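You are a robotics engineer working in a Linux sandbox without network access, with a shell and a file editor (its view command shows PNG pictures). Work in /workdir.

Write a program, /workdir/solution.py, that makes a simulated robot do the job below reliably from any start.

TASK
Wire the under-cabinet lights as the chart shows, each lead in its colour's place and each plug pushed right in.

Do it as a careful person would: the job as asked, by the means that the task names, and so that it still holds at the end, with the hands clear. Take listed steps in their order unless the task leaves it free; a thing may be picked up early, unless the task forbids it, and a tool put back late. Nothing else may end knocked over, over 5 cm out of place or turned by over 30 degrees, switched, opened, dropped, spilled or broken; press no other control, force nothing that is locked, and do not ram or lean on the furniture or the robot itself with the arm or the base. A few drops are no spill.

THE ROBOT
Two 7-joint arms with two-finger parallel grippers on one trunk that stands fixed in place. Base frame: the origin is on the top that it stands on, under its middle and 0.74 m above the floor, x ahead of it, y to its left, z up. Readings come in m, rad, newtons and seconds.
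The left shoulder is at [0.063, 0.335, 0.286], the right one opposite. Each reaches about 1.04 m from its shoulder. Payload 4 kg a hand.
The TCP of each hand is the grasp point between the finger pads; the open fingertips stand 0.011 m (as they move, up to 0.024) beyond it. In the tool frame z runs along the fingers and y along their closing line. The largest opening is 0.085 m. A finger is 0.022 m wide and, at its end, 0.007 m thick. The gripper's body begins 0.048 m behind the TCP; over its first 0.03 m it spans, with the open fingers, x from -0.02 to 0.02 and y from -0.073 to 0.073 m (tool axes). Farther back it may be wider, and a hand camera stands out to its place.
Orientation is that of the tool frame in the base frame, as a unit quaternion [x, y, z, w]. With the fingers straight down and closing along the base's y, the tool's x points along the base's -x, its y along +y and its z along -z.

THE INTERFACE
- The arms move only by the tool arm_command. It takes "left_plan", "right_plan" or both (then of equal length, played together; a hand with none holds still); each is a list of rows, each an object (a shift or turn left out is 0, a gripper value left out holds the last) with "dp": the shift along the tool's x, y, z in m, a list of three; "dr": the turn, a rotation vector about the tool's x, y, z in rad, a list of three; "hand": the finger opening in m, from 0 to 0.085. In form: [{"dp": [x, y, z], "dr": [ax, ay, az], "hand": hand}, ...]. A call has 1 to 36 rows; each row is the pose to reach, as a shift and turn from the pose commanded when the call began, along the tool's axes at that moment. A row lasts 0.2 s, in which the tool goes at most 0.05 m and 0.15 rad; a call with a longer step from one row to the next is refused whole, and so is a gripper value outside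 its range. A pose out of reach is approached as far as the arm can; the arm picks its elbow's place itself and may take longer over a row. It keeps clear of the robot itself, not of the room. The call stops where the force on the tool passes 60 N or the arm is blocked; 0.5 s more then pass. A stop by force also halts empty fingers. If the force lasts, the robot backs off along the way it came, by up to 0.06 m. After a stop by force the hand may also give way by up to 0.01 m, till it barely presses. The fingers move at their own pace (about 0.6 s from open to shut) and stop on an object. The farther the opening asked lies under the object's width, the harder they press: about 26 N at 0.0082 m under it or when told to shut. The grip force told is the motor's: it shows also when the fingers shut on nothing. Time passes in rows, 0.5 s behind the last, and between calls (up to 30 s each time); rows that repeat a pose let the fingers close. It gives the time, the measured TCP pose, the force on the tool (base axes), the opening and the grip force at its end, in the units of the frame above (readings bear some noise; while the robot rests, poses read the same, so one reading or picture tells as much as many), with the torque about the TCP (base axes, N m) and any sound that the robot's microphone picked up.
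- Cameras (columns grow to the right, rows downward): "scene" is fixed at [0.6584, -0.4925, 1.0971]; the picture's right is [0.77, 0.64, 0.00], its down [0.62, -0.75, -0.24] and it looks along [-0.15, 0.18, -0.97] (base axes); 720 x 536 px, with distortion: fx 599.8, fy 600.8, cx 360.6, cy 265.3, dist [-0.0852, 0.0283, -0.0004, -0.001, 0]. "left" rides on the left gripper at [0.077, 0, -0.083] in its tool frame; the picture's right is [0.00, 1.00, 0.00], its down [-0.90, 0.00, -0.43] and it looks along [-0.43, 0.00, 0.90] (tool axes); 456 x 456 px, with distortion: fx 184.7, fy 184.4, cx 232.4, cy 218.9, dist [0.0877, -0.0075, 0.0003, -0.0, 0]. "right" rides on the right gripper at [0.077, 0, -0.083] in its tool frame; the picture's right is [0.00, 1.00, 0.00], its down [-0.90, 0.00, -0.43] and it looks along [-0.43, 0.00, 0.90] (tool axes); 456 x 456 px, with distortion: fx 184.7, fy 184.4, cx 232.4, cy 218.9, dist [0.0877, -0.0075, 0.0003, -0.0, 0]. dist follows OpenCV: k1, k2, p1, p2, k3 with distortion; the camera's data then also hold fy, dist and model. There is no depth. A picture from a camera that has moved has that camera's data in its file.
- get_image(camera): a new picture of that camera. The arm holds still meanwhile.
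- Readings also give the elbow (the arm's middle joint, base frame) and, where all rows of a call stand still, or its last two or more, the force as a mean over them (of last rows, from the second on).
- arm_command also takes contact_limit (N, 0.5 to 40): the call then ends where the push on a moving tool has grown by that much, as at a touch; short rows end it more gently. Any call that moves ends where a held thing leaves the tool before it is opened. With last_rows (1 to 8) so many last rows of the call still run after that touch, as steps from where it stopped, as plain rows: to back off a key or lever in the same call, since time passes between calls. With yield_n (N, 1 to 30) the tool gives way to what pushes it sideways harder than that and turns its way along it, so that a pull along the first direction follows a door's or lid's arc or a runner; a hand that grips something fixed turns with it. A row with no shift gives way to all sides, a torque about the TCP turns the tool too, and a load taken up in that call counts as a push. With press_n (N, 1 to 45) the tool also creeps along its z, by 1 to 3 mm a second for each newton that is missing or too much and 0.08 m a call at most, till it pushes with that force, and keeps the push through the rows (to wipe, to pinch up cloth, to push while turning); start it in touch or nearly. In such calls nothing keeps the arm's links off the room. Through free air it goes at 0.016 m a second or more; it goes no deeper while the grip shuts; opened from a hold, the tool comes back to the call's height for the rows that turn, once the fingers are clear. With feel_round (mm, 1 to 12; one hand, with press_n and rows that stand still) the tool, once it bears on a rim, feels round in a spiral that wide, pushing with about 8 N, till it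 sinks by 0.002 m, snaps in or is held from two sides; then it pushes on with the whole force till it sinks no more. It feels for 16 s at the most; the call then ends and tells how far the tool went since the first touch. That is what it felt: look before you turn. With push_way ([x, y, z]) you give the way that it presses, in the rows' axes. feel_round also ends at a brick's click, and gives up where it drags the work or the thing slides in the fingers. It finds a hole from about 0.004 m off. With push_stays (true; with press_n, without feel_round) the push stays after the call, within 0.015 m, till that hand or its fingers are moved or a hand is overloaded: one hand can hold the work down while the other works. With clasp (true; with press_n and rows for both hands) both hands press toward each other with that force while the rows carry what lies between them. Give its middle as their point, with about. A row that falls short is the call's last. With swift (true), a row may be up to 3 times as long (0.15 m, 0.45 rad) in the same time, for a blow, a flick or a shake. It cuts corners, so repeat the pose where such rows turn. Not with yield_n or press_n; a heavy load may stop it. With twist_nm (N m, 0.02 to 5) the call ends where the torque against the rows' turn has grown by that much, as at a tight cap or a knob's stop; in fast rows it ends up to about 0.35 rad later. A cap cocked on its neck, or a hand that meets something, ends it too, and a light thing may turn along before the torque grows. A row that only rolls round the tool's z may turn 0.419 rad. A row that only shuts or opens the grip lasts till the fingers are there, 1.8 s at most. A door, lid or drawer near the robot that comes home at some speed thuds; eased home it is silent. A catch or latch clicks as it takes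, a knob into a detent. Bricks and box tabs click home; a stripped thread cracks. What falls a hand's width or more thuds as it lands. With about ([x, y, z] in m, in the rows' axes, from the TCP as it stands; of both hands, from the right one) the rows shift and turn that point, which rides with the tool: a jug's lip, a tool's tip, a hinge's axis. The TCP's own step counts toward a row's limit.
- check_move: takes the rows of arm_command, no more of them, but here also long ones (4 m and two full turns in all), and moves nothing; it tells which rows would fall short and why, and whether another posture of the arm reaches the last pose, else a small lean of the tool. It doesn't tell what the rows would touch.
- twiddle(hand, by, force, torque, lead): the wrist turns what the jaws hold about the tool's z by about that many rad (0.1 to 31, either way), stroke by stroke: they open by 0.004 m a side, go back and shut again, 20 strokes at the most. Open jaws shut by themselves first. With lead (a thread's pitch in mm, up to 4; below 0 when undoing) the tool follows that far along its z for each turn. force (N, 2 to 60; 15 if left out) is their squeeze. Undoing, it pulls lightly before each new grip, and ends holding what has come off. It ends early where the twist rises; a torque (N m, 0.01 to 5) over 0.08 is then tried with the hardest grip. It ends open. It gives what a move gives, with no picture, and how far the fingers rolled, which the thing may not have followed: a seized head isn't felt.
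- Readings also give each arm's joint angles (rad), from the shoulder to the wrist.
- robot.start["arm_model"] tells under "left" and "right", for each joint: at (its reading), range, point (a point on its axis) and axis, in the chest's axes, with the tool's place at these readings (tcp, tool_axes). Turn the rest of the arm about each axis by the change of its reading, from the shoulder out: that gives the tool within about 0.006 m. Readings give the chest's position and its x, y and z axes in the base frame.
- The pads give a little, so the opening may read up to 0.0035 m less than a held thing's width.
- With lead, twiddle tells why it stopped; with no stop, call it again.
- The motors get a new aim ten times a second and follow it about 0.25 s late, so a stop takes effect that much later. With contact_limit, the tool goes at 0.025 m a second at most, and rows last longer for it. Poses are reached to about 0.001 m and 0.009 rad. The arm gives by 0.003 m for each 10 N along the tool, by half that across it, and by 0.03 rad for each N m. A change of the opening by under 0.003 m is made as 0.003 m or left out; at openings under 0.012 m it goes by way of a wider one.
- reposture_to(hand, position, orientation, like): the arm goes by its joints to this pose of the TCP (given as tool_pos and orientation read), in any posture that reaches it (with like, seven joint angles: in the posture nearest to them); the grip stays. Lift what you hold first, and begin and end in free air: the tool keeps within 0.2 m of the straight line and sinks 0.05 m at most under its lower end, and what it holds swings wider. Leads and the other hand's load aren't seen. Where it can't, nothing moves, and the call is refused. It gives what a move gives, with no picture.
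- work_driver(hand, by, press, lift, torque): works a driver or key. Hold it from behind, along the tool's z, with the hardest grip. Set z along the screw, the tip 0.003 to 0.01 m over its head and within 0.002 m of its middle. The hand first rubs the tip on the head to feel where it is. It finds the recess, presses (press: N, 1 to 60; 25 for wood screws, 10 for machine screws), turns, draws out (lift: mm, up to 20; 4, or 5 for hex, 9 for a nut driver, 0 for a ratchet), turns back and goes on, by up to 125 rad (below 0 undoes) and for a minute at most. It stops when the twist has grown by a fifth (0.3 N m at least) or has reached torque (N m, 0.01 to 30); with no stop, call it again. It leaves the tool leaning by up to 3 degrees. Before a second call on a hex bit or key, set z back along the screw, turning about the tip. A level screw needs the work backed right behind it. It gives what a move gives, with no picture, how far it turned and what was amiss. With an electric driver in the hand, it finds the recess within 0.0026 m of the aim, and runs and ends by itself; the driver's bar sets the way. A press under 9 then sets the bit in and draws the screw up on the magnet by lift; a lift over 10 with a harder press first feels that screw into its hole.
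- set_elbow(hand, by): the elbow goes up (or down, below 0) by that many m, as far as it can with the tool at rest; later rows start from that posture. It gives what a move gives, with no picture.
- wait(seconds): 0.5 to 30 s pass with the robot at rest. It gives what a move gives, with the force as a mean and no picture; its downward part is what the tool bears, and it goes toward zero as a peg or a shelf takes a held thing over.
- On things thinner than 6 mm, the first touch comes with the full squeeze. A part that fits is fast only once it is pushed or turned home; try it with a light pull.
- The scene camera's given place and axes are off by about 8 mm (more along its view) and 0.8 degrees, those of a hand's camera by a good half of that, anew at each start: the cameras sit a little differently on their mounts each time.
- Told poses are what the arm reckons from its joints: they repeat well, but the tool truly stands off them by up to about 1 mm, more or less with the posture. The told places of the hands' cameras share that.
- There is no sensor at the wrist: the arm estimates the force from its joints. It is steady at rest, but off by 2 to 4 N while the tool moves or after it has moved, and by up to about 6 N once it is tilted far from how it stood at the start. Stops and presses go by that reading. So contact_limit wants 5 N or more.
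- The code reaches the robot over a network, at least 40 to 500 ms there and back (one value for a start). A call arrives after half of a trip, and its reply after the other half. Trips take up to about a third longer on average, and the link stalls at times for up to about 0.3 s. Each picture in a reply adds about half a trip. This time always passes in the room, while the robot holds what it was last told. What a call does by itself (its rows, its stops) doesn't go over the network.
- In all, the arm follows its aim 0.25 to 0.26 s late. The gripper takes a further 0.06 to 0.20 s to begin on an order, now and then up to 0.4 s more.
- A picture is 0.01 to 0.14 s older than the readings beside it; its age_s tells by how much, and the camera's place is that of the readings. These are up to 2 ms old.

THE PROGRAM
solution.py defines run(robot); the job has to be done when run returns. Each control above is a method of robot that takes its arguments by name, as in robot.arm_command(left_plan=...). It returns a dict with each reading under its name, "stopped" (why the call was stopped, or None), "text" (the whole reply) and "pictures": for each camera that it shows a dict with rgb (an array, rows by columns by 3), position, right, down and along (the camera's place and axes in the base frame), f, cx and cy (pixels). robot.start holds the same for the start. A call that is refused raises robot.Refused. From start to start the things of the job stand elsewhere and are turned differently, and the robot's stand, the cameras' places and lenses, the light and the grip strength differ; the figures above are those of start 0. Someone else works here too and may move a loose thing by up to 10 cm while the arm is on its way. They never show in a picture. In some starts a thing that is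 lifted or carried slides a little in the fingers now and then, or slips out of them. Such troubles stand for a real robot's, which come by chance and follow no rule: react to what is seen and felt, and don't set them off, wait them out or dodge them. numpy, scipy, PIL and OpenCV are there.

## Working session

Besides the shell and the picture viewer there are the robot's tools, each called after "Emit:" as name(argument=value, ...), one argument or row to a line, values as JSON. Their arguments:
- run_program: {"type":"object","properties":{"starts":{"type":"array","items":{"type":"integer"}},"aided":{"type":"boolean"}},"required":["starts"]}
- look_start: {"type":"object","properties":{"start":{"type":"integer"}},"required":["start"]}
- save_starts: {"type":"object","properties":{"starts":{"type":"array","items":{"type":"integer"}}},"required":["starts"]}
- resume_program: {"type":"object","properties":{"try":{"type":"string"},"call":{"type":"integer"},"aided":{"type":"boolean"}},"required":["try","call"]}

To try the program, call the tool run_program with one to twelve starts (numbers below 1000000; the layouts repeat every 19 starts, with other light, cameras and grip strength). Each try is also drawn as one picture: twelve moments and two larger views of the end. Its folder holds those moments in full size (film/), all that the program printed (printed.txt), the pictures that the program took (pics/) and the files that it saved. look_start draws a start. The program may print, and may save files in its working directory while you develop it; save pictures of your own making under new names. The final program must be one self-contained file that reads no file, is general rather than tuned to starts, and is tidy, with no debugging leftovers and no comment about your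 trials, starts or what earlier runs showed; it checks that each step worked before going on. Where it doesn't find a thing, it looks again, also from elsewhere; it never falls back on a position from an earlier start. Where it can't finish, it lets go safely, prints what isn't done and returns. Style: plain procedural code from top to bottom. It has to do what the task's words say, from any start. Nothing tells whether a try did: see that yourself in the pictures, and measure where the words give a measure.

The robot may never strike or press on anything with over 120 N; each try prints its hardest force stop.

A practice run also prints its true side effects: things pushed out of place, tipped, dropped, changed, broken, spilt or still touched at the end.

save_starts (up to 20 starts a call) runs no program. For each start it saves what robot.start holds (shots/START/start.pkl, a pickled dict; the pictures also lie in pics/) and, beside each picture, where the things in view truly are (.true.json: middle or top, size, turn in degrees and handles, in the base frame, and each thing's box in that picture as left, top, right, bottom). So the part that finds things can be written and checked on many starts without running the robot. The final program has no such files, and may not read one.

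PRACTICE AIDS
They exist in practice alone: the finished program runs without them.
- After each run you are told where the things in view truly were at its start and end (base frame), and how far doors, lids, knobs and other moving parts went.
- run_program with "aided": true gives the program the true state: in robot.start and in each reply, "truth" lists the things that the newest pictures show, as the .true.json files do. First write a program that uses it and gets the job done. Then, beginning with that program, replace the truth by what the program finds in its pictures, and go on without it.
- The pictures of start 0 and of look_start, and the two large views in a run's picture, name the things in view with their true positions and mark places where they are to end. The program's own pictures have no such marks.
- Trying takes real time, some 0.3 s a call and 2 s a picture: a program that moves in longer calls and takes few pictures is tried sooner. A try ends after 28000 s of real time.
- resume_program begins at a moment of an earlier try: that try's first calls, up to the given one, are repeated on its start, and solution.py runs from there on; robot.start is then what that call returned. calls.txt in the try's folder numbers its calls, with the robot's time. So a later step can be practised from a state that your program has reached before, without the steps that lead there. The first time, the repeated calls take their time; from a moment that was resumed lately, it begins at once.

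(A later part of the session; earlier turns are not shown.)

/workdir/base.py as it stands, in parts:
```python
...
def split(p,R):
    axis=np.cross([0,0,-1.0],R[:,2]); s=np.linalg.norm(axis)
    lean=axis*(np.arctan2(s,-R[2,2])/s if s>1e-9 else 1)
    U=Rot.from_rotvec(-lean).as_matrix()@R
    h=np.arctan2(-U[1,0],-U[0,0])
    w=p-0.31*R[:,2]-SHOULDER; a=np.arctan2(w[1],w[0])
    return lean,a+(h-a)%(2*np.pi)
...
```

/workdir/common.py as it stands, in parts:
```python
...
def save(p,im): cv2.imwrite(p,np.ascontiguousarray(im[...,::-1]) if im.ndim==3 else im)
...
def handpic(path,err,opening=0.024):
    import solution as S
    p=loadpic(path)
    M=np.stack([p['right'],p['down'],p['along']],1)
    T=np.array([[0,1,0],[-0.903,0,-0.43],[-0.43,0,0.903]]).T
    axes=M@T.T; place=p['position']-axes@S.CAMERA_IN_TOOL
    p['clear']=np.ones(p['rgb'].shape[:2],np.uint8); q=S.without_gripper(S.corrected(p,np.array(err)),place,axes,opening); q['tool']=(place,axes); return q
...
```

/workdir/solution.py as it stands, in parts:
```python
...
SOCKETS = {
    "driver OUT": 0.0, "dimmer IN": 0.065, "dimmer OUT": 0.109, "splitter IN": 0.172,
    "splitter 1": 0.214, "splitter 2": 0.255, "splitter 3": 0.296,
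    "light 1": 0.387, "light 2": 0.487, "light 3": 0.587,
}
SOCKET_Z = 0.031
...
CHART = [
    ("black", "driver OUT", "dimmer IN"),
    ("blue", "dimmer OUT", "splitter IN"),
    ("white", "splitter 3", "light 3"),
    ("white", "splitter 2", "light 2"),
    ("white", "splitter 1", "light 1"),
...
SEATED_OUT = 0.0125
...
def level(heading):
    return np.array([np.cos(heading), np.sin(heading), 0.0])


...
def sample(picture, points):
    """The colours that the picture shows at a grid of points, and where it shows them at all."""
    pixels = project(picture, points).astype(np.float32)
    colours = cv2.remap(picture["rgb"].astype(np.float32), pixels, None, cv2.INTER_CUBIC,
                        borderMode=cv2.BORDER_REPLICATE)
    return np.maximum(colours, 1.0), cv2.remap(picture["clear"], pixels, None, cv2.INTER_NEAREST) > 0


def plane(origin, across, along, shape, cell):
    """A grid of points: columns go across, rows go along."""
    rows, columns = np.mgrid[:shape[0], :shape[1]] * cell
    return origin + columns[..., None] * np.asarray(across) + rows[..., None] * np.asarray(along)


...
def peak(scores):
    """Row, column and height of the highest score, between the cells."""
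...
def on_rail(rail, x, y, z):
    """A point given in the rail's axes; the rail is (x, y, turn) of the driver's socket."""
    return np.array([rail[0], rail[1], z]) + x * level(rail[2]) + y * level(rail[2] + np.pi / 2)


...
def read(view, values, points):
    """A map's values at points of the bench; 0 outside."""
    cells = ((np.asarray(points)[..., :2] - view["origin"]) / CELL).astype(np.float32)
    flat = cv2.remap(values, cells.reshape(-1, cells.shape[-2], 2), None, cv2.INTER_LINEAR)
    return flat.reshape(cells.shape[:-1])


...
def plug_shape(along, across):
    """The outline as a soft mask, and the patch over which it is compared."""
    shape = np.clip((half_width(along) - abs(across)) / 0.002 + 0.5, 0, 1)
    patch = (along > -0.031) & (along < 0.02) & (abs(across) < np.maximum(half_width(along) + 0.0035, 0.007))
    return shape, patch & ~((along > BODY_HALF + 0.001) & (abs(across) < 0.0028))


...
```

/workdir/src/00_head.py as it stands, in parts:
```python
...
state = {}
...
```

View /workdir/v/a.png

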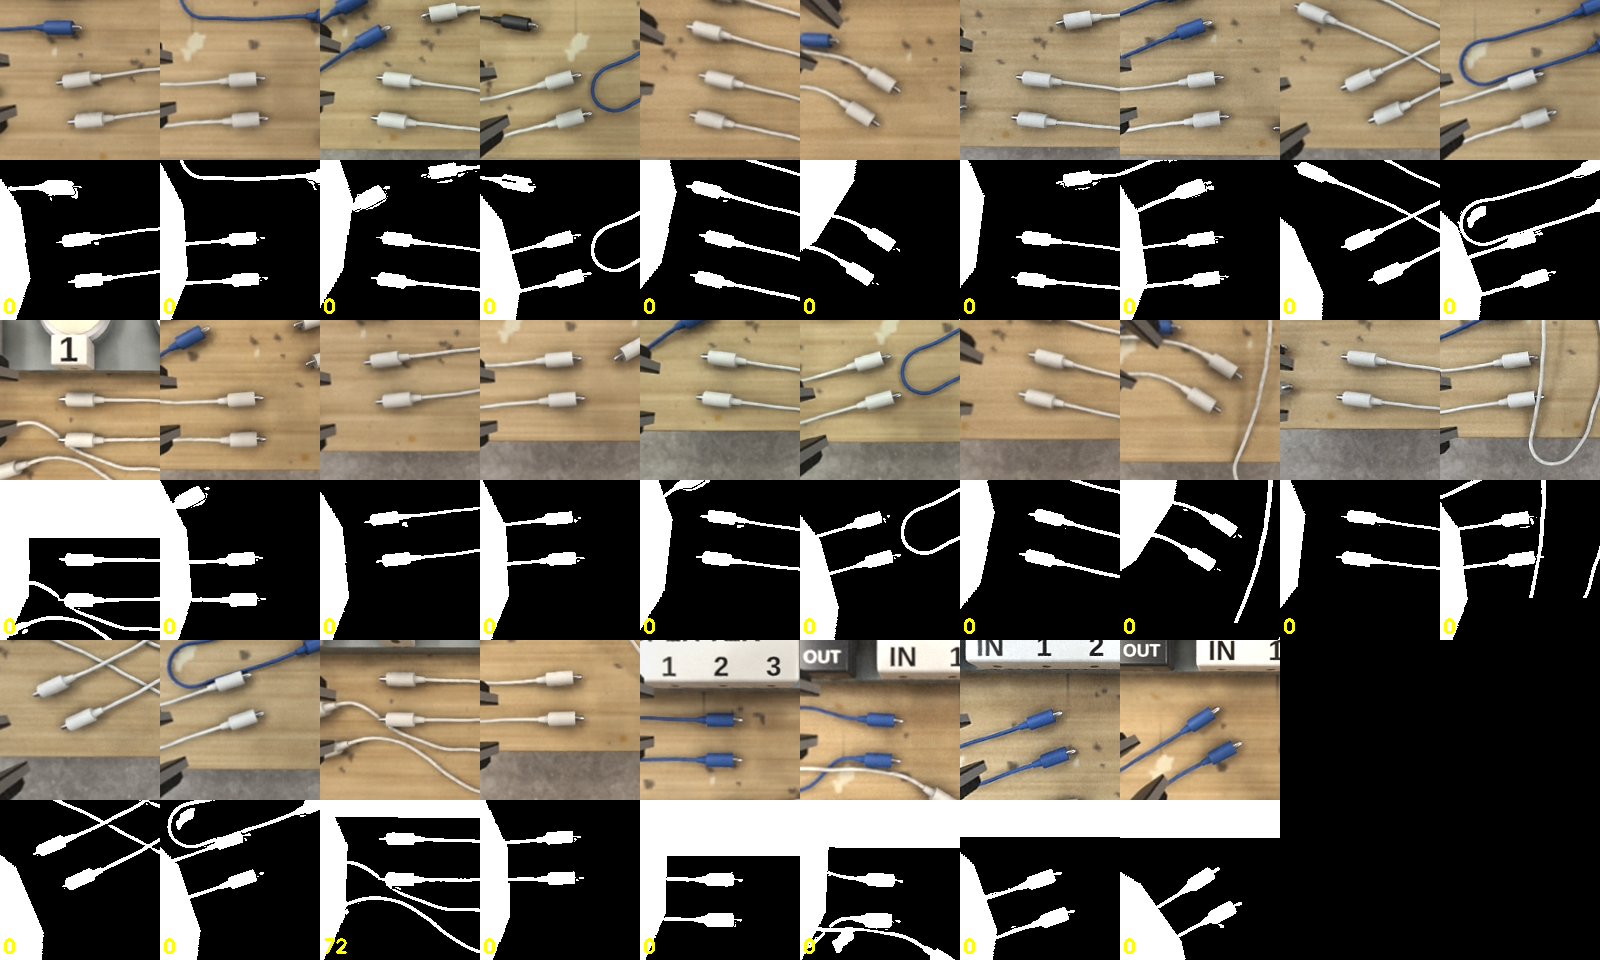

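Emit:
run_program(
  starts=[1,7,8,17,12,15],
)

```text
start 1: the program ran to its end; ended at 2913 s after 1296 calls; force stops 0; side effects: none; picture: runs/013_start1/film.png
truly, at the start (base frame, m): black lead middle [0.234, -0.284, 0.003]; black plug middle [0.323, -0.306, 0.007], turned 102.0 degrees; black plug middle [0.324, -0.266, 0.007], turned -97.0 degrees; blue lead middle [0.438, -0.283, 0.003]; blue plug middle [0.527, -0.304, 0.007], turned 99.0 degrees; blue plug middle [0.527, -0.264, 0.007], turned -103.0 degrees; white lead middle [0.674, -0.358, 0.002]; white plug middle [0.557, -0.395, 0.007], turned 98.0 degrees; white plug middle [0.546, -0.356, 0.007], turned -88.0 degrees; white lead middle [0.319, -0.396, 0.002]; white plug middle [0.444, -0.407, 0.007], turned 97.0 degrees; white plug middle [0.441, -0.367, 0.007], turned -90.0 degrees; white lead middle [0.789, -0.336, 0.003]; white plug middle [0.669, -0.349, 0.007], turned -96.0 degrees; white plug middle [0.662, -0.31, 0.007], turned -100.0 degrees; wiring chart middle [0.57, -0.005, 0.133], turned 1.0 degrees
truly, at the end (base frame, m): black lead middle [0.321, -0.374, 0.003]; black plug middle [0.348, -0.287, 0.007], turned -132.0 degrees; black plug middle [0.276, -0.285, 0.007], turned 17.0 degrees; blue lead middle [0.425, -0.372, 0.003]; blue plug middle [0.454, -0.286, 0.007], turned -156.0 degrees; blue plug middle [0.383, -0.282, 0.007], turned 20.0 degrees; white lead middle [0.725, -0.366, 0.019]; white plug middle [0.536, -0.387, 0.007], turned 83.0 degrees; white plug middle [0.865, -0.253, 0.03], turned 10.0 degrees; white lead middle [0.65, -0.37, 0.013]; white plug middle [0.765, -0.249, 0.032], turned 91.0 degrees; white plug middle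 [0.539, -0.3, 0.008], turned 2.0 degrees; white lead middle [0.593, -0.372, 0.008]; white plug middle [0.492, -0.248, 0.031], turned -177.0 degrees; white plug middle [0.656, -0.278, 0.008], turned -48.0 degrees; leaflet middle [0.54, 0.221, 0.133], turned 180.0 degrees
not plugged in: ['driver OUT', 'dimmer IN', 'dimmer OUT', 'splitter IN', 'splitter 2', 'splitter 3', 'light 1', 'light 3']
STEPS ++pcc+++++++c+|dxdxdxd+dxd+dxdxdxdx|ed+ed++|d+dxeep|eed+c|d+edx+|dxdxc|++++pc+cxxxxxxxx++cpc+pc+|dxdxdxdxedxdxd+dx

start 7: the program ran to its end; ended at 5427 s after 2367 calls; force stops 0; side effects: none; picture: runs/013_start7/film.png
truly, at the start (base frame, m): black lead middle [0.192, -0.233, 0.003]; black plug middle [0.28, -0.255, 0.007], turned 102.0 degrees; black plug middle [0.282, -0.215, 0.007], turned -97.0 degrees; blue lead middle [0.439, -0.242, 0.003]; blue plug middle [0.527, -0.264, 0.007], turned 97.0 degrees; blue plug middle [0.528, -0.225, 0.007], turned -105.0 degrees; white lead middle [0.813, -0.229, 0.002]; white plug middle [0.691, -0.258, 0.007], turned 97.0 degrees; white plug middle [0.688, -0.218, 0.007], turned -90.0 degrees; white lead middle [0.275, -0.332, 0.002]; white plug middle [0.4, -0.342, 0.007], turned 97.0 degrees; white plug middle [0.397, -0.303, 0.007], turned -90.0 degrees; white lead middle [0.615, -0.344, 0.002]; white plug middle [0.492, -0.372, 0.007], turned 97.0 degrees; white plug middle [0.49, -0.331, 0.007], turned -91.0 degrees; wiring chart middle [0.632, 0.03, 0.133], turned 1.0 degrees
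truly, at the end (base frame, m): black lead middle [0.288, -0.297, 0.01]; black plug middle [0.348, -0.231, 0.007], turned -20.0 degrees; black plug middle [0.278, -0.198, 0.031], turned 179.0 degrees; blue lead middle [0.491, -0.376, 0.007]; blue plug middle [0.5, -0.3, 0.008], turned 166.0 degrees; blue plug middle [0.426, -0.295, 0.007], turned -149.0 degrees; white lead middle [0.729, -0.31, 0.002]; white plug middle [0.552, -0.241, 0.007], turned 44.0 degrees; white plug middle [0.881, -0.208, 0.007], turned 161.0 degrees; white lead middle [0.619, -0.391, -0.001]; white plug middle [0.664, -0.242, 0.007], turned -179.0 degrees; white plug middle [0.519, -0.317, 0.008], turned 170.0 degrees; white lead middle [0.653, -0.379, 0.0]; white plug middle [0.544, -0.268, 0.008], turned -153.0 degrees; white plug middle [0.771, -0.274, 0.007], turned 151.0 degrees; leaflet middle [0.54, 0.271, 0.133], turned 180.0 degrees
not plugged in: ['dimmer IN', 'dimmer OUT', 'splitter IN', 'splitter 1', 'splitter 2', 'splitter 3', 'light 1', 'light 2', 'light 3']
STEPS ++++++++c+xxxxcc+|dxd+d+d+d+d+dxd+d+d+|ed+d+d+d+d+d+d+e+|d+d+d+d+d+d+d+d+e|d+d+d+d+d+d+d+d+e|d+d+d+d+d+d+d+d+ep|d+d+d+d+d+d+d+d+ec|d+d+d+dxd+dxd+d+d++|d+d+d+edxd+d+d+ep|eed+d+d+d+ec|edxeed+dxd+|d+d+d+d+e+|d+d+dxd+d+ex|d+dxdxd+ex|d+ed+ex|d+d+ex|d+ed+ex|d+ed+ex|d+ed+ex|d+edxe+|d+dxep|d+eec|d+ep|d+dxx|ee+ccccpcpcpc|d+dx

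start 8: the program ran to its end; ended at 5349 s after 2105 calls; force stops 0; side effects: none; picture: runs/013_start8/film.png
truly, at the start (base frame, m): black lead middle [0.17, -0.239, 0.003]; black plug middle [0.259, -0.257, 0.007], turned 105.0 degrees; black plug middle [0.259, -0.217, 0.007], turned -95.0 degrees; blue lead middle [0.366, -0.295, 0.003]; blue plug middle [0.452, -0.264, 0.007], turned 130.0 degrees; blue plug middle [0.431, -0.231, 0.007], turned -65.0 degrees; white lead middle [0.787, -0.234, 0.002]; white plug middle [0.663, -0.253, 0.007], turned 93.0 degrees; white plug middle [0.663, -0.212, 0.007], turned -95.0 degrees; white lead middle [0.38, -0.349, 0.003]; white plug middle [0.505, -0.365, 0.007], turned -88.0 degrees; white plug middle [0.503, -0.325, 0.007], turned -86.0 degrees; white lead middle [0.696, -0.285, 0.002]; white plug middle [0.588, -0.284, 0.007], turned 110.0 degrees; white plug middle [0.576, -0.245, 0.007], turned -78.0 degrees; wiring chart middle [0.467, 0.032, 0.133], turned -2.0 degrees
truly, at the end (base frame, m): black lead middle [0.315, -0.33, 0.003]; black plug middle [0.344, -0.244, 0.007], turned -11.0 degrees; black plug middle [0.274, -0.24, 0.007], turned -19.0 degrees; blue lead middle [0.423, -0.327, 0.003]; blue plug middle [0.455, -0.237, 0.009], turned 93.0 degrees; blue plug middle [0.388, -0.241, 0.007], turned -2.0 degrees; white lead middle [0.726, -0.39, 0.008]; white plug middle [0.625, -0.355, 0.009], turned 55.0 degrees; white plug middle [0.867, -0.299, 0.007], turned 87.0 degrees; white lead middle [0.609, -0.331, 0.008]; white plug middle [0.665, -0.198, 0.031], turned 180.0 degrees; white plug middle [0.492, -0.241, 0.007], turned -145.0 degrees; white lead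 middle [0.646, -0.288, 0.013]; white plug middle [0.533, -0.198, 0.031], turned -1.0 degrees; white plug middle [0.765, -0.198, 0.031], turned 179.0 degrees; leaflet middle [0.54, 0.271, 0.133], turned 180.0 degrees
not plugged in: ['driver OUT', 'dimmer IN', 'dimmer OUT', 'splitter IN', 'splitter 1', 'splitter 3', 'light 3']
STEPS ++++pccpc+cc+c+ccx|eeeeeeepcxccx++cxcxx+|dxd+d+d+d+d+d+dxd+e|d+d+d+ed+d+d++|d+dxeeeeeep|eeeed+dxdxc|d+d+d+d+d++|d+d+d+d+dxd+|d+d+d+d+d+|d+d+d+d+d++|d+d+d+d+d+ex|eeeed+ec|d+d+d+d+d+ec|dxd+d+d+d+ex|d+d+dxd+ec|d+d+d+ex|dxd+dxep|d+ec|dxep|ecppc|c++++|dxd+d+d+

start 17: the program ran to its end; ended at 4663 s after 2012 calls; force stops 0; side effects: none; picture: runs/013_start17/film.png
truly, at the start (base frame, m): black lead middle [0.243, -0.269, 0.003]; black plug middle [0.334, -0.26, 0.007], turned 112.0 degrees; black plug middle [0.322, -0.222, 0.007], turned -79.0 degrees; blue lead middle [0.395, -0.249, 0.003]; blue plug middle [0.476, -0.262, 0.007], turned 92.0 degrees; blue plug middle [0.478, -0.222, 0.007], turned -99.0 degrees; white lead middle [0.823, -0.28, 0.002]; white plug middle [0.698, -0.27, 0.007], turned 79.0 degrees; white plug middle [0.707, -0.231, 0.007], turned -109.0 degrees; white lead middle [0.412, -0.292, 0.004]; white plug middle [0.519, -0.335, 0.007], turned 59.0 degrees; white plug middle [0.54, -0.302, 0.007], turned 61.0 degrees; white lead middle [0.826, -0.367, 0.002]; white plug middle [0.7, -0.358, 0.007], turned 80.0 degrees; white plug middle [0.71, -0.318, 0.007], turned -108.0 degrees; wiring chart middle [0.535, 0.03, 0.133], turned -1.0 degrees
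truly, at the end (base frame, m): black lead middle [0.301, -0.285, 0.008]; black plug middle [0.375, -0.245, 0.007], turned -51.0 degrees; black plug middle [0.328, -0.198, 0.031], turned -180.0 degrees; blue lead middle [0.442, -0.296, 0.01]; blue plug middle [0.504, -0.242, 0.007], turned 140.0 degrees; blue plug middle [0.437, -0.198, 0.031], turned 0.0 degrees; white lead middle [0.771, -0.328, 0.009]; white plug middle [0.623, -0.24, 0.007], turned 177.0 degrees; white plug middle [0.91, -0.241, 0.007], turned 176.0 degrees; white lead middle [0.64, -0.314, 0.015]; white plug middle [0.715, -0.198, 0.031], turned -180.0 degrees; white plug middle [0.542, -0.198, 0.031], turned -2.0 degrees; white lead middle [0.688, -0.309, 0.007]; white plug middle [0.583, -0.198, 0.031], turned 180.0 degrees; white plug middle [0.825, -0.208, 0.007], turned 121.0 degrees; leaflet middle [0.59, 0.271, 0.133], turned 180.0 degrees
not plugged in: ['dimmer IN', 'splitter IN', 'splitter 3', 'light 2', 'light 3']
STEPS +cc++cc+++++c++|d+d+dxd+d+d+dxd+d+e|d+d+d+d+d+d+ee|d+dxd+dxd+dxdxe+|d+d+d+d+e|d+d+d+d+ep|d+d+d+d+ec|ed+d+d+d++|d+d+d+d+dxep|d+d+d+d+ec|d+d+d+d+d++|d+d+d+d+dxec|d+d+d+d+d++|d+d+d+d+d+ep|ed+d+d+d+ec|eeed+eep|d+d+d+d+d+dxc|ed+dxd+dx+|d+d+d+d+|ed+d+e+|d+d+d+d+ep|eeeeecpcpcpc+|d+d+d+d+d+e

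start 12: the program ran to its end; ended at 5818 s after 2303 calls; force stops 0; side effects: none; picture: runs/013_start12/film.png
truly, at the start (base frame, m): black lead middle [0.319, -0.242, 0.003]; black plug middle [0.408, -0.261, 0.007], turned 32.0 degrees; black plug middle [0.407, -0.222, 0.007], turned -122.0 degrees; blue lead middle [0.411, -0.256, 0.003]; blue plug middle [0.494, -0.276, 0.007], turned 86.0 degrees; blue plug middle [0.5, -0.237, 0.007], turned 123.0 degrees; white lead middle [0.786, -0.221, 0.002]; white plug middle [0.671, -0.266, 0.007], turned 110.0 degrees; white plug middle [0.658, -0.228, 0.007], turned -73.0 degrees; white lead middle [0.3, -0.377, 0.002]; white plug middle [0.422, -0.347, 0.007], turned -67.0 degrees; white plug middle [0.407, -0.31, 0.007], turned -67.0 degrees; white lead middle [0.693, -0.382, 0.001]; white plug middle [0.582, -0.324, 0.007], turned 54.0 degrees; white plug middle [0.606, -0.292, 0.007], turned 53.0 degrees; wiring chart middle [0.532, 0.043, 0.133], turned -3.0 degrees
truly, at the end (base frame, m): black lead middle [0.313, -0.326, 0.003]; black plug middle [0.344, -0.241, 0.007], turned -36.0 degrees; black plug middle [0.273, -0.235, 0.007], turned -146.0 degrees; blue lead middle [0.464, -0.299, 0.005]; blue plug middle [0.441, -0.223, 0.007], turned -165.0 degrees; blue plug middle [0.393, -0.237, 0.007], turned 31.0 degrees; white lead middle [0.716, -0.324, 0.009]; white plug middle [0.573, -0.24, 0.007], turned 173.0 degrees; white plug middle [0.872, -0.241, 0.007], turned 150.0 degrees; white lead middle [0.569, -0.301, 0.011]; white plug middle [0.548, -0.23, 0.009], turned 24.0 degrees; white plug middle [0.665, -0.198, 0.031], turned 0.0 degrees; white lead middle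 [0.635, -0.339, 0.002]; white plug middle [0.513, -0.241, 0.007], turned 10.0 degrees; white plug middle [0.767, -0.23, 0.007], turned 80.0 degrees; leaflet middle [0.54, 0.271, 0.133], turned 180.0 degrees
not plugged in: ['driver OUT', 'dimmer IN', 'dimmer OUT', 'splitter IN', 'splitter 1', 'splitter 2', 'splitter 3', 'light 2', 'light 3']
STEPS +c+cc+++x+++cc+c+|d+d+d+d+d+d+d+d+d+e|d+d+d+d+d+dxd+dxd+e|d+d+d+d+d+dxd+|d+d+d+d+d+d+p|dxd+d+d+d+d+c|ed+d+d+dxd+x|ed+d+d+d++|ed+d+d+d+ep|ed+d+dxd+ec|ed+d+d+d++|ed+d+ed+d+ep|ed+d+ed+dxec|eeeeedxp|ed+d+ed+p|edxd+ed+c|d+ed++|d+ed+d+x|d+ed+d+c|d+ed+d++|d+edxd+d++|d+ed+d+d+|d+ed+d+d+c|d+ed+d+d++|d+ed+d+d+dx+|dxed+dxd+dx+|ed+dxd+|edxd+

start 15: the program ran to its end; ended at 3619 s after 1611 calls; force stops 0; side effects: none; picture: runs/013_start15/film.png
truly, at the start (base frame, m): black lead middle [0.245, -0.226, 0.015]; black plug middle [0.329, -0.251, 0.009], turned 70.0 degrees; black plug middle [0.331, -0.223, 0.007], turned 94.0 degrees; blue lead middle [0.432, -0.223, 0.003]; blue plug middle [0.508, -0.27, 0.007], turned 71.0 degrees; blue plug middle [0.523, -0.234, 0.007], turned -120.0 degrees; white lead middle [0.781, -0.256, 0.002]; white plug middle [0.655, -0.259, 0.007], turned 85.0 degrees; white plug middle [0.661, -0.219, 0.007], turned -103.0 degrees; white lead middle [0.284, -0.26, 0.002]; white plug middle [0.405, -0.295, 0.007], turned 94.0 degrees; white plug middle [0.409, -0.256, 0.007], turned -103.0 degrees; white lead middle [0.689, -0.367, 0.002]; white plug middle [0.565, -0.345, 0.007], turned 72.0 degrees; white plug middle [0.578, -0.307, 0.007], turned -121.0 degrees; wiring chart middle [0.62, 0.05, 0.133], turned -3.0 degrees
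truly, at the end (base frame, m): black lead middle [0.276, -0.325, 0.003]; black plug middle [0.303, -0.242, 0.008], turned 25.0 degrees; black plug middle [0.266, -0.233, 0.007], turned -10.0 degrees; blue lead middle [0.383, -0.262, 0.016]; blue plug middle [0.45, -0.199, 0.032], turned 5.0 degrees; blue plug middle [0.387, -0.198, 0.031], turned 2.0 degrees; white lead middle [0.607, -0.298, 0.015]; white plug middle [0.492, -0.199, 0.032], turned -9.0 degrees; white plug middle [0.665, -0.198, 0.031], turned -174.0 degrees; white lead middle [0.601, -0.328, 0.01]; white plug middle [0.718, -0.238, 0.007], turned -12.0 degrees; white plug middle [0.533, -0.198, 0.031], turned 16.0 degrees; white lead middle [0.697, -0.282, 0.022]; white plug middle [0.574, -0.198, 0.031], turned 175.0 degrees; white plug middle [0.865, -0.2, 0.03], turned 11.0 degrees; leaflet middle [0.54, 0.271, 0.133], turned 180.0 degrees
not plugged in: ['driver OUT', 'dimmer IN', 'light 2', 'light 3']
STEPS cccp??cpc???++++++c++|d+d+dxd+dxd+d+dx|d+d+d+dxdxe?|d+dxed+eec|d+ed+ee+|d+d+dxee+|dxd+d+eee+|dxd+d+ee+|dxd+d+ee+|d+d+dxe|dxd+eee+|d+d+d+eee+|dxd+d+d+ee|ed+d+d+ep|eeeeecpc++x++c++|edxd+d+d+d+d+d+dxe
```

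```bash
cd /workdir; for s in 1 7 8 17 12 15; do grep -m2 SOCKETS runs/013_start$s/log.txt; done; grep -m1 -B6 -A30 SOCKETS runs/013_start1/log.txt | cut -c1-220
```

```text
SOCKETS {'light 1': np.float64(6.1), 'light 2': np.float64(5.3), 'light 3': np.float64(5.2), 'splitter IN': np.float64(6.1), 'splitter 1': np.float64(6.2), 'splitter 2': np.float64(5.2), 'splitter 3': np.float64(5.3), 'driver OUT': np.float64(6.2), 'dimmer IN': np.float64(5.3), 'dimmer OUT': np.float64(5.2)} seated 10
SOCKETS {'splitter IN': np.float64(6.1), 'splitter 1': np.float64(36.7), 'splitter 2': np.float64(5.1), 'driver OUT': np.float64(32.7)} seated 2
SOCKETS {'light 1': np.float64(5.2), 'light 2': np.float64(6.2), 'light 3': np.float64(5.8), 'splitter IN': np.float64(5.0), 'splitter 1': np.float64(5.3), 'splitter 2': np.float64(6.2), 'splitter 3': np.float64(6.2), 'driver OUT': np.float64(5.3), 'dimmer IN': np.float64(6.1), 'dimmer OUT': np.float64(6.1)} seated 10
SOCKETS {'light 1': np.float64(5.2), 'light 2': np.float64(6.1), 'light 3': np.float64(5.9), 'splitter IN': np.float64(5.1), 'splitter 1': np.float64(5.2), 'splitter 2': np.float64(6.1), 'driver OUT': np.float64(35.6), 'dimmer IN': np.float64(6.1), 'dimmer OUT': np.float64(6.1)} seated 8
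SOCKETS {'light 2': np.float64(6.2), 'splitter IN': np.float64(5.2), 'splitter 3': np.float64(6.3), 'driver OUT': np.float64(5.2), 'dimmer IN': np.float64(6.1), 'dimmer OUT': np.float64(6.2)} seated 7
SOCKETS {'light 1': np.float64(5.2), 'light 2': np.float64(6.1), 'splitter IN': np.float64(5.1), 'splitter 1': np.float64(5.3), 'splitter 2': np.float64(6.1), 'splitter 3': np.float64(6.3), 'driver OUT': np.float64(5.2), 'dimmer IN': np.float64(6.1), 'dimmer OUT': np.float64(6.1)} seated 10
SOCKETS {'light 1': np.float64(5.3), 'light 2': np.float64(6.2), 'light 3': np.float64(5.9), 'splitter IN': np.float64(5.2), 'splitter 1': np.float64(5.3), 'splitter 2': np.float64(6.2), 'splitter 3': np.float64(6.1), 'driver OUT': np.float64(5.4), 'dimmer IN': np.float64(6.1), 'dimmer OUT': np.float64(6.1)} seated 10
SOCKETS {'light 1': np.float64(5.2), 'light 2': np.float64(6.2), 'light 3': np.float64(5.9), 'splitter IN': np.float64(5.2), 'splitter 1': np.float64(5.3), 'splitter 2': np.float64(6.2), 'driver OUT': np.float64(5.4), 'dimmer IN': np.float64(6.2)} seated 7
SOCKETS {'light 1': np.float64(6.2), 'light 2': np.float64(5.2), 'light 3': np.float64(5.2), 'splitter IN': np.float64(6.0), 'splitter 1': np.float64(6.2), 'splitter 2': np.float64(5.3), 'splitter 3': np.float64(5.3), 'driver OUT': np.float64(6.2), 'dimmer IN': np.float64(5.2), 'dimmer OUT': np.float64(5.2)} seated 10
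SOCKETS {'light 1': np.float64(6.2), 'light 2': np.float64(5.2), 'light 3': np.float64(7.1), 'splitter IN': np.float64(6.0), 'splitter 1': np.float64(6.2), 'splitter 2': np.float64(5.3), 'splitter 3': np.float64(5.2), 'driver OUT': np.float64(6.2), 'dimmer IN': np.float64(5.1), 'dimmer OUT': np.float64(5.2)} seated 9
SOCKETS {'light 1': np.float64(5.3), 'light 2': np.float64(6.2), 'light 3': np.float64(5.7), 'splitter IN': np.float64(5.1), 'splitter 1': np.float64(5.3), 'splitter 2': np.float64(6.2), 'splitter 3': np.float64(6.2), 'dimmer OUT': np.float64(6.1)} seated 8
SOCKETS {'light 1': np.float64(5.2), 'light 2': np.float64(6.2), 'light 3': np.float64(5.9), 'splitter IN': np.float64(5.1), 'splitter 2': np.float64(6.2), 'dimmer OUT': np.float64(6.1)} seated 5
  #291 t=628 let_go [491.8, -251.3, 110.6] F [-0.6, 1.3, -2.5] o 0.0245 0.1 q3 0.853
  #292 t=633 look_at_sockets [677.5, -320.1, 100.2] F [-0.8, -0.5, -1.7] o 0.0245 0.0 q3 0.155
  #293 t=634 look_at_sockets [713.9, -333.5, 98.9] F [-0.6, 0.9, -0.4] o 0.0245 0.1 q3 0.031
  #295 t=636 look_at_sockets [843.4, -333.9, 96.3] F [-1.1, -1.5, -0.7] o 0.0245 0.1 q3 0.019
  #297 t=638 look_at_sockets [510.9, -333.1, 98.5] F [-1.6, -0.3, 0.2] o 0.0245 0.0 q3 0.04
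  #299 t=640 look_at_sockets [335.8, -333.3, 97.1] F [-1.0, -0.3, 0.5] o 0.0245 0.0 q3 0.01
SOCKETS {'light 1': np.float64(6.1), 'light 2': np.float64(5.3), 'light 3': np.float64(5.2), 'splitter IN': np.float64(6.1), 'splitter 1': np.float64(6.2), 'splitter 2': np.float64(5.2), 'splitter 3': np.float64(5.3), 'd
  #301 t=642 come_down [280.4, -253.5, 101.7] F [-0.6, 0.1, 0.1] o 0.0245 0.0 q3 0.058
  #302 t=645 come_down [280.4, -253.5, 51.4] F [-0.8, -1.1, -0.6] o 0.0245 0.1 q3 0.065
  #303 t=646 draw_out [280.4, -253.6, 51.4] F [-1.1, -1.1, -0.3] o 0.0139 38.8 q3 0.065
  #304 t=648 draw_out [280.1, -274.9, 51.1] F [-1.2, -0.3, -1.1] o 0.0136 38.4 q3 0.077 heard: pop
DRAW driver OUT True
  #305 t=651 push_in [280.4, -275.2, 52.1] F [-0.7, 0.4, -1.3] o 0.0136 38.9 q3 0.07
  #306 t=653 push_in [280.4, -263.1, 51.7] F [-1.5, 0.1, -0.5] o 0.0136 39.2 q3 0.059
  #307 t=665 push_in [281.8, -254.2, 55.4] F [-0.4, -0.5, -1.1] o 0.0136 38.4 q3 0.117 the right tool went since the first touch: [0.0012, 0.0063, 0.0036] stopped in row 8 (right hand): it sank and bears again, or is hel
PUSH driver OUT False [277.3, -236.3, 31.0]
  #308 t=667 put_down [281.8, -281.1, 55.2] F [-1.0, 0.3, -0.5] o 0.0136 38.7 q3 0.14
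  #309 t=670 put_down [282.4, -295.0, 33.9] F [-1.2, -0.4, 0.6] o 0.0136 38.7 q3 0.058
  #310 t=671 let_go [282.5, -295.0, 33.9] F [-1.3, -0.5, 0.8] o 0.0245 0.1 q3 0.056
  #311 t=672 let_go [287.5, -289.5, 110.4] F [-0.8, -1.4, -2.0] o 0.0245 0.1 q3 0.003
  #312 t=677 come_down [333.5, -263.5, 118.7] F [-2.0, -0.9, -1.3] o 0.0245 0.1 q3 0.569
  #313 t=679 come_down [342.7, -258.3, 99.5] F [-0.9, -1.0, -0.9] o 0.0245 0.0 q3 0.646
  #314 t=682 come_down [342.2, -258.0, 50.3] F [-1.6, -0.5, -0.3] o 0.0245 0.0 q3 0.456
  #315 t=683 draw_out [343.0, -258.3, 50.2] F [0.4, -1.0, -0.5] o 0.0139 38.9 q3 0.456
  #316 t=684 draw_out [342.1, -279.6, 49.8] F [-0.6, 0.7, -0.5] o 0.0139 38.8 q3 0.45 heard: pop
DRAW dimmer IN True
  #317 t=688 push_in [341.7, -280.8, 49.6] F [-1.5, 0.0, -0.7] o 0.0136 38.6 q3 0.449
  #318 t=689 push_in [341.7, -268.5, 49.7] F [-0.9, 0.1, -0.6] o 0.0136 38.7 q3 0.449
  #319 t=706 push_in [345.5, -261.8, 50.9] F [-9.5, -9.6, 8.6] o 0.0139 38.9 q3 0.52 the right tool went since the first touch: [0.0027, 0.0036, 0.0006]
PUSH dimmer IN False [342.3, -236.2, 31.0]
  #320 t=708 put_down [350.1, -286.2, 49.5] F [-0.4, -0.1, -0.9] o 0.0136 38.6 q3 0.51
  #321 t=711 put_down [343.8, -301.1, 28.6] F [-0.5, -0.6, -0.7] o 0.0136 38.8 q3 0.328
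  #322 t=712 let_go [344.5, -301.2, 28.9] F [-0.7, -0.8, -0.1] o 0.0245 0.0 q3 0.332
  #323 t=714 let_go [344.7, -304.7, 110.3] F [-0.9, -0.6, -1.2] o 0.0245 0.0 q3 0.653
  #324 t=716 come_down [386.8, -258.6, 100.0] F [-0.9, -1.3, -0.1] o 0.0245 0.0 q3 0.6
  #325 t=718 come_down [386.4, -258.3, 49.7] F [-2.1, 0.9, -0.8] o 0.0245 0.0 q3 0.461
  #326 t=720 draw_out [386.9, -258.5, 50.7] F [-2.7, 0.3, 1.1] o 0.0139 38.3 q3 0.463
```

```bash
cd /workdir && cat >> common.py <<'E'
def runstate(d):
    import solution as S
    l=[x for x in open(d+'/log.txt') if x.startswith('CAL')][0]; a=re.findall(r'\[[^\]]*\]',l)
    S.state.update({'rail':np.array(eval(a[0])),'camera error':np.array(eval(a[1])),'seated':set()})
def picat(d,call):
    import solution as S
    return handpic(glob.glob(f'{d}/pics/*{call:03d}_right.png')[0],S.state['camera error'])
E
ls runs/013_start1/pics | sed -n '1,12p;200,206p' | tr '\n' ' '; grep -n "get_image" runs/013_start1/calls.txt | sed -n '75,85p' | cut -c1-100; ls runs/013_start7/pics | wc -l
```

```text
000_left.json 000_left.png 000_right.json 000_right.png 000_scene.json 000_scene.png 005_scene.json 005_scene.png 007_right.json 007_right.png 010_right.json 010_right.png 1265_right.png 1267_right.json 1267_right.png 127_right.json 127_right.png 1363_right.json 1363_right.png 276:276 590.4 s get_image
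278:278 592.1 s get_image
280:280 593.8 s get_image
282:282 605.2 s get_image
294:294 634.2 s get_image
296:296 635.5 s get_image
298:298 638.0 s get_image
300:300 640.4 s get_image
412:412 945.7 s get_image
414:414 947.3 s get_image
416:416 949.8 s get_image
700
```

```bash
cd /workdir && ls runs/013_start1/pics | grep png | sort -n | sed -n '76,90p' | tr '\n' ' '; cat > t_s.py <<'E'
from common import *
import solution as S
rows=[]
for st in (1,12,17):
    d=f'runs/013_start{st}'; runstate(d); rail=S.state['rail']
    L=open(d+'/log.txt').read().split('\n'); i=[k for k,l in enumerate(L) if l.startswith('SOCKETS')][0]
    last=int(L[i-1].split()[0][1:])+1
    ims=[]
    for call,names in ((last,(0,1,2)),(last-2,(3,4,5,6)),(last-6,(7,8)),(last-4,(9,))):
        p=picat(d,call)
        for n in names:
            x=list(S.SOCKETS.values())[n]
            G=S.plane(S.on_rail(rail,x-0.018,0.01,S.SOCKET_Z),S.level(rail[2]),-S.level(rail[2]+np.pi/2),(240,144),0.00025)
            c,_=S.sample(p,G); im=np.ascontiguousarray((c*1.2).clip(0,255).astype(np.uint8))
            for y in range(0,51,10): cv2.line(im,(0,40+y*4),(10,40+y*4),(255,0,0),1)
            cv2.line(im,(0,40+104),(25,40+104),(0,255,0),1)
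            ims.append(im)
    rows.append(np.hstack(ims))
save('v/a.png',np.vstack(rows))
E
python3 t_s.py
```

```text
308_right.png 317_right.png 320_right.png 322_right.png 324_right.png 326_right.png 339_right.png 341_right.png 343_right.png 345_right.png 464_right.png 466_right.png 468_right.png 470_right.png 503_right.png Traceback (most recent call last):
  File "/workdir/t_s.py", line 10, in <module>
    p=picat(d,call)
  File "/workdir/common.py", line 110, in picat
    return handpic(glob.glob(f'{d}/pics/*{call:03d}_right.png')[0],S.state['camera error'])
                   ~~~~~~~~~~~~~~~~~~~~~~~~~~~~~~~~~~~~~~~~~~~~^^^
IndexError: list index out of range
```

View /workdir/v/a.png

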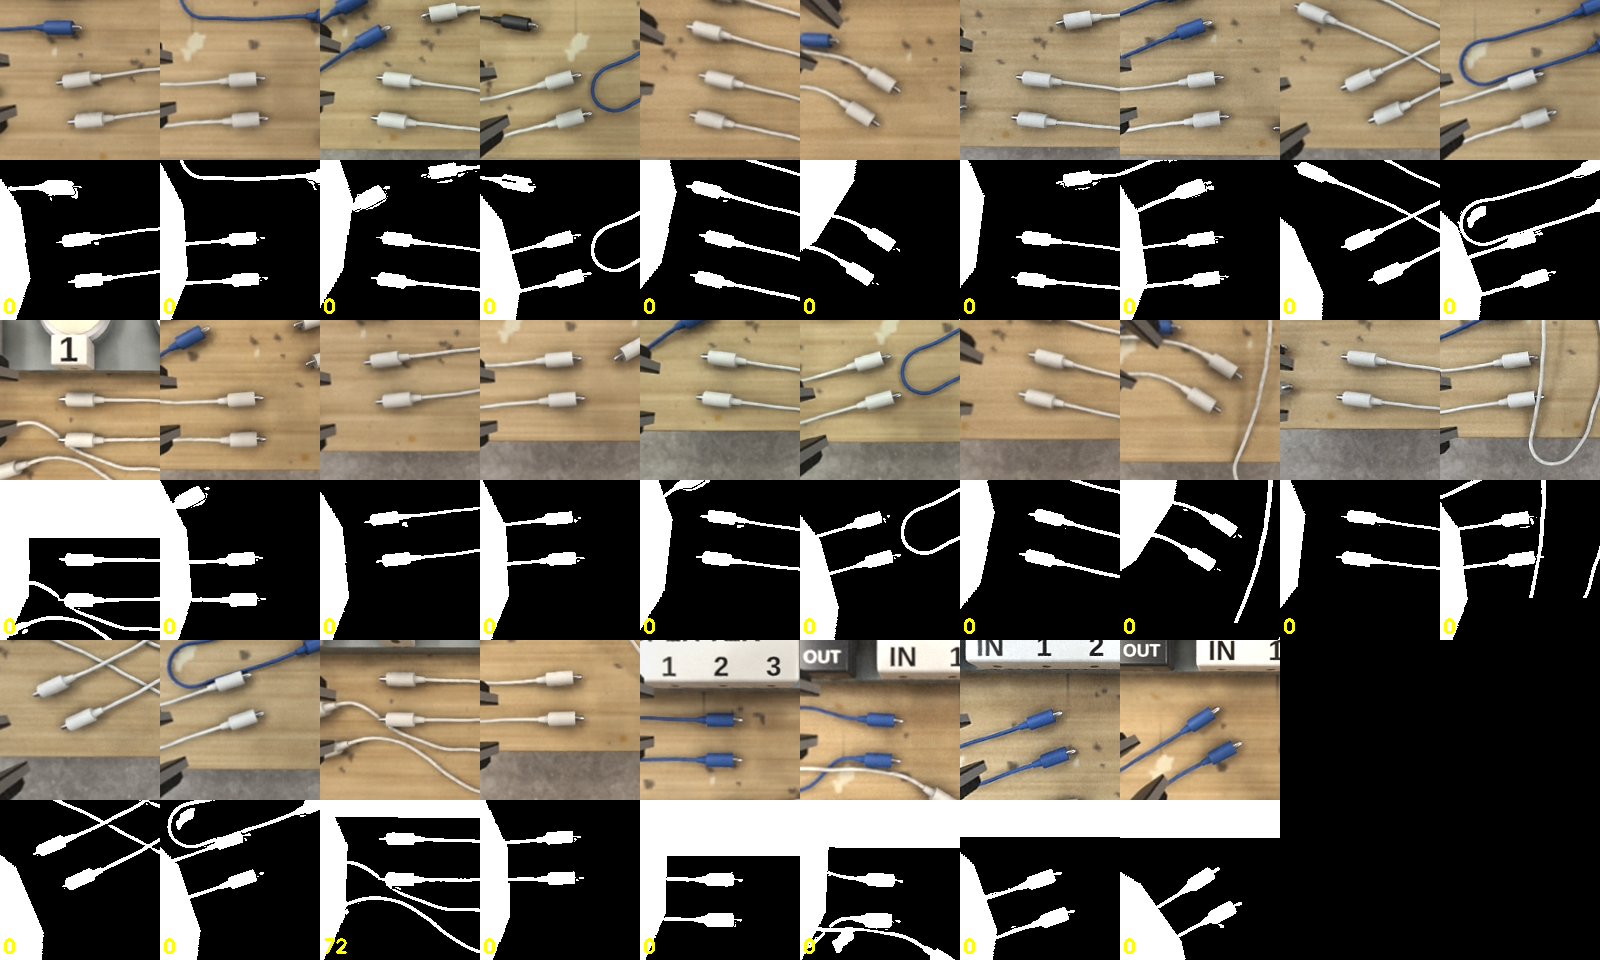

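```bash
cd /workdir && cat >> common.py <<'E'
def picat(d,call):
    import solution as S
    calls=[int(l.split()[0]) for l in open(d+'/calls.txt') if 'get_image' in l]
    files=sorted((f for f in glob.glob(d+'/pics/*.png') if '/000_' not in f),key=lambda f:int(f.split('/')[-1].split('_')[0]))
    return handpic(files[calls.index(call)],S.state['camera error'])
E
python3 t_s.py
```

```text
(no output)
```

View /workdir/v/a.png

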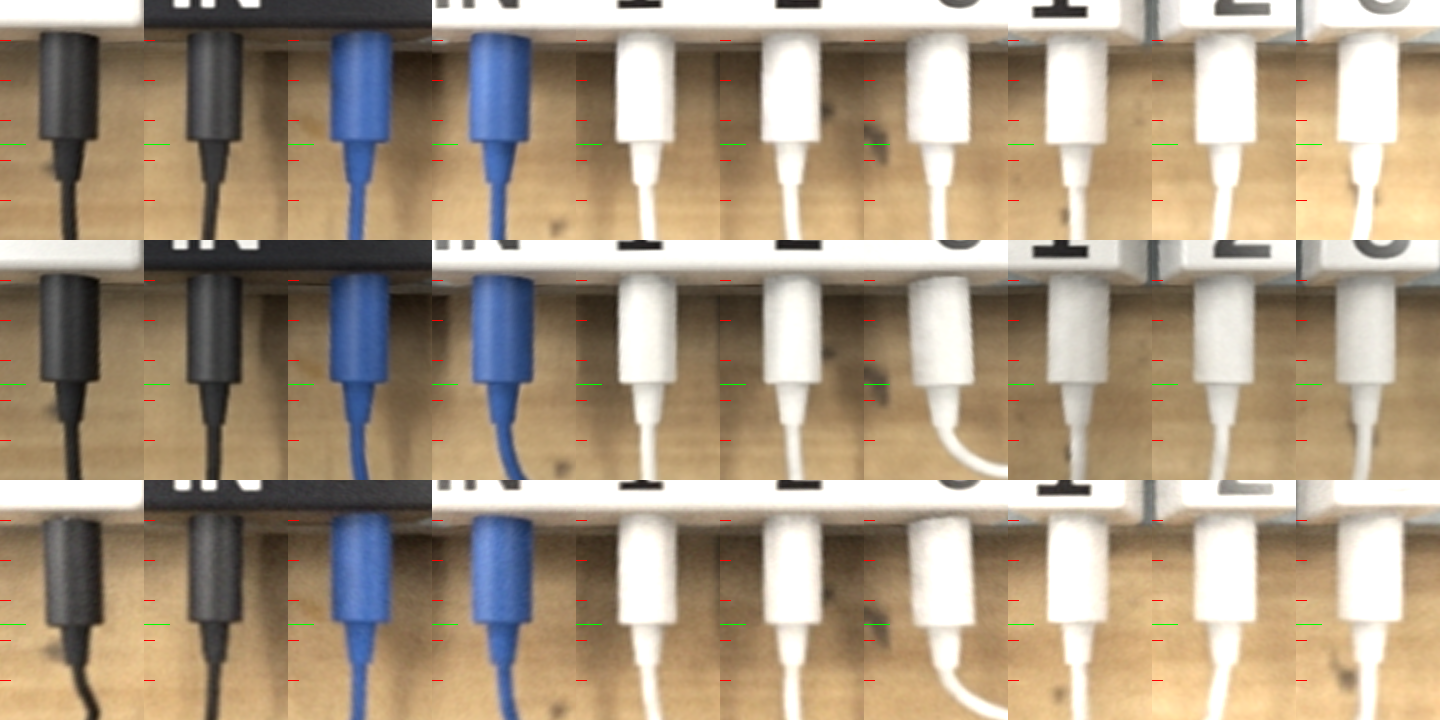

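```bash
cd /workdir && cat > t_s.py <<'E'
from common import *
import solution as S
from solution import *
def plug_gap(picture, name, colour):
    rail, cell = state["rail"], 0.0005
    along, across = np.mgrid[-0.026:-0.003:cell, -0.0105:0.0106:cell]
    corner = on_rail(rail, SOCKETS[name] - 0.0145, -0.051, SOCKET_Z)
    colours, _ = sample(picture, plane(corner, level(rail[2]), level(rail[2] + np.pi / 2), (77, 59), cell))
    shade = colours[..., 2] if colour == "white" else -colours[..., 0]
    row, _, score = peak(cv2.matchTemplate(shade.copy(), plug_shape(along, across)[0].astype(np.float32), cv2.TM_CCOEFF_NORMED))
    return 0.051 - row * cell + along[0, 0] - SEATED_OUT, score, colours
cols={name: colour for colour, *names in CHART for name in names}
R=[]
for st in (1,7,8,12,15,17):
    d=f'runs/013_start{st}'; runstate(d); seated=set()
    L=open(d+'/log.txt').read().split('\n'); first=True
    for i,l in enumerate(L):
        if l.startswith('PUSH') and 'True' in l: seated.add(l[5:l.index(' True')])
        if l.startswith('DRAW'): seated.discard(l[5:].rsplit(' ',1)[0])
        if l.startswith('SOCKETS'):
            calls=[int(x.split()[0][1:]) for x in L[i-8:i] if 'look_at_sockets' in x]
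            last=calls[-1]+1
            gi=[int(x.split()[0]) for x in open(d+'/calls.txt') if 'get_image' in x]; k=gi.index(last)
            for call,names in ((gi[k],(0,1,2)),(gi[k-1],(3,4,5,6)),(gi[k-3],(7,8)),(gi[k-2],(9,))):
                try: p=picat(d,call)
                except IndexError: continue
                for n in names:
                    name=list(SOCKETS)[n]; g,s,c=plug_gap(p,name,cols[name]); R.append((st,call,name,name in seated,g*1000,s,c))
ok=[r for r in R if r[3]]; no=[r for r in R if not r[3]]
print(len(ok),len(no))
print('seated gap',np.percentile([r[4] for r in ok],[0,1,5,50,95,99,100]).round(1),'score',np.percentile([r[5] for r in ok],[0,1,5,50]).round(2))
print('empty score',np.percentile([r[5] for r in no],[50,75,90,95,99,100]).round(2))
sel=sorted(ok,key=lambda r:r[5])[:14]+sorted(ok,key=lambda r:-r[4])[:14]+sorted(no,key=lambda r:-r[5])[:42]
ims=[]
for r in sel:
    im=cv2.resize(r[6].clip(0,255).astype(np.uint8)[::-1],None,fx=2,fy=2)
    cv2.putText(im,f"{'S' if r[3] else 'E'} {r[4]:.1f} {r[5]:.2f}",(2,12),0,0.45,(255,0,0),1);cv2.putText(im,f"{r[0]}#{r[1]}",(2,150),0,0.4,(255,0,0),1); ims.append(im)
save('v/a.png',np.vstack([np.hstack(ims[k:k+14]) for k in range(0,len(ims),14)]))
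E
python3 t_s.py
```

```text
476 704
seated gap [-3.  -2.  -1.7 -1.  -0.   0.5  2.8] score [0.13 0.85 0.87 0.95]
empty score [0.29 0.4  0.94 0.96 0.97 0.97]
```

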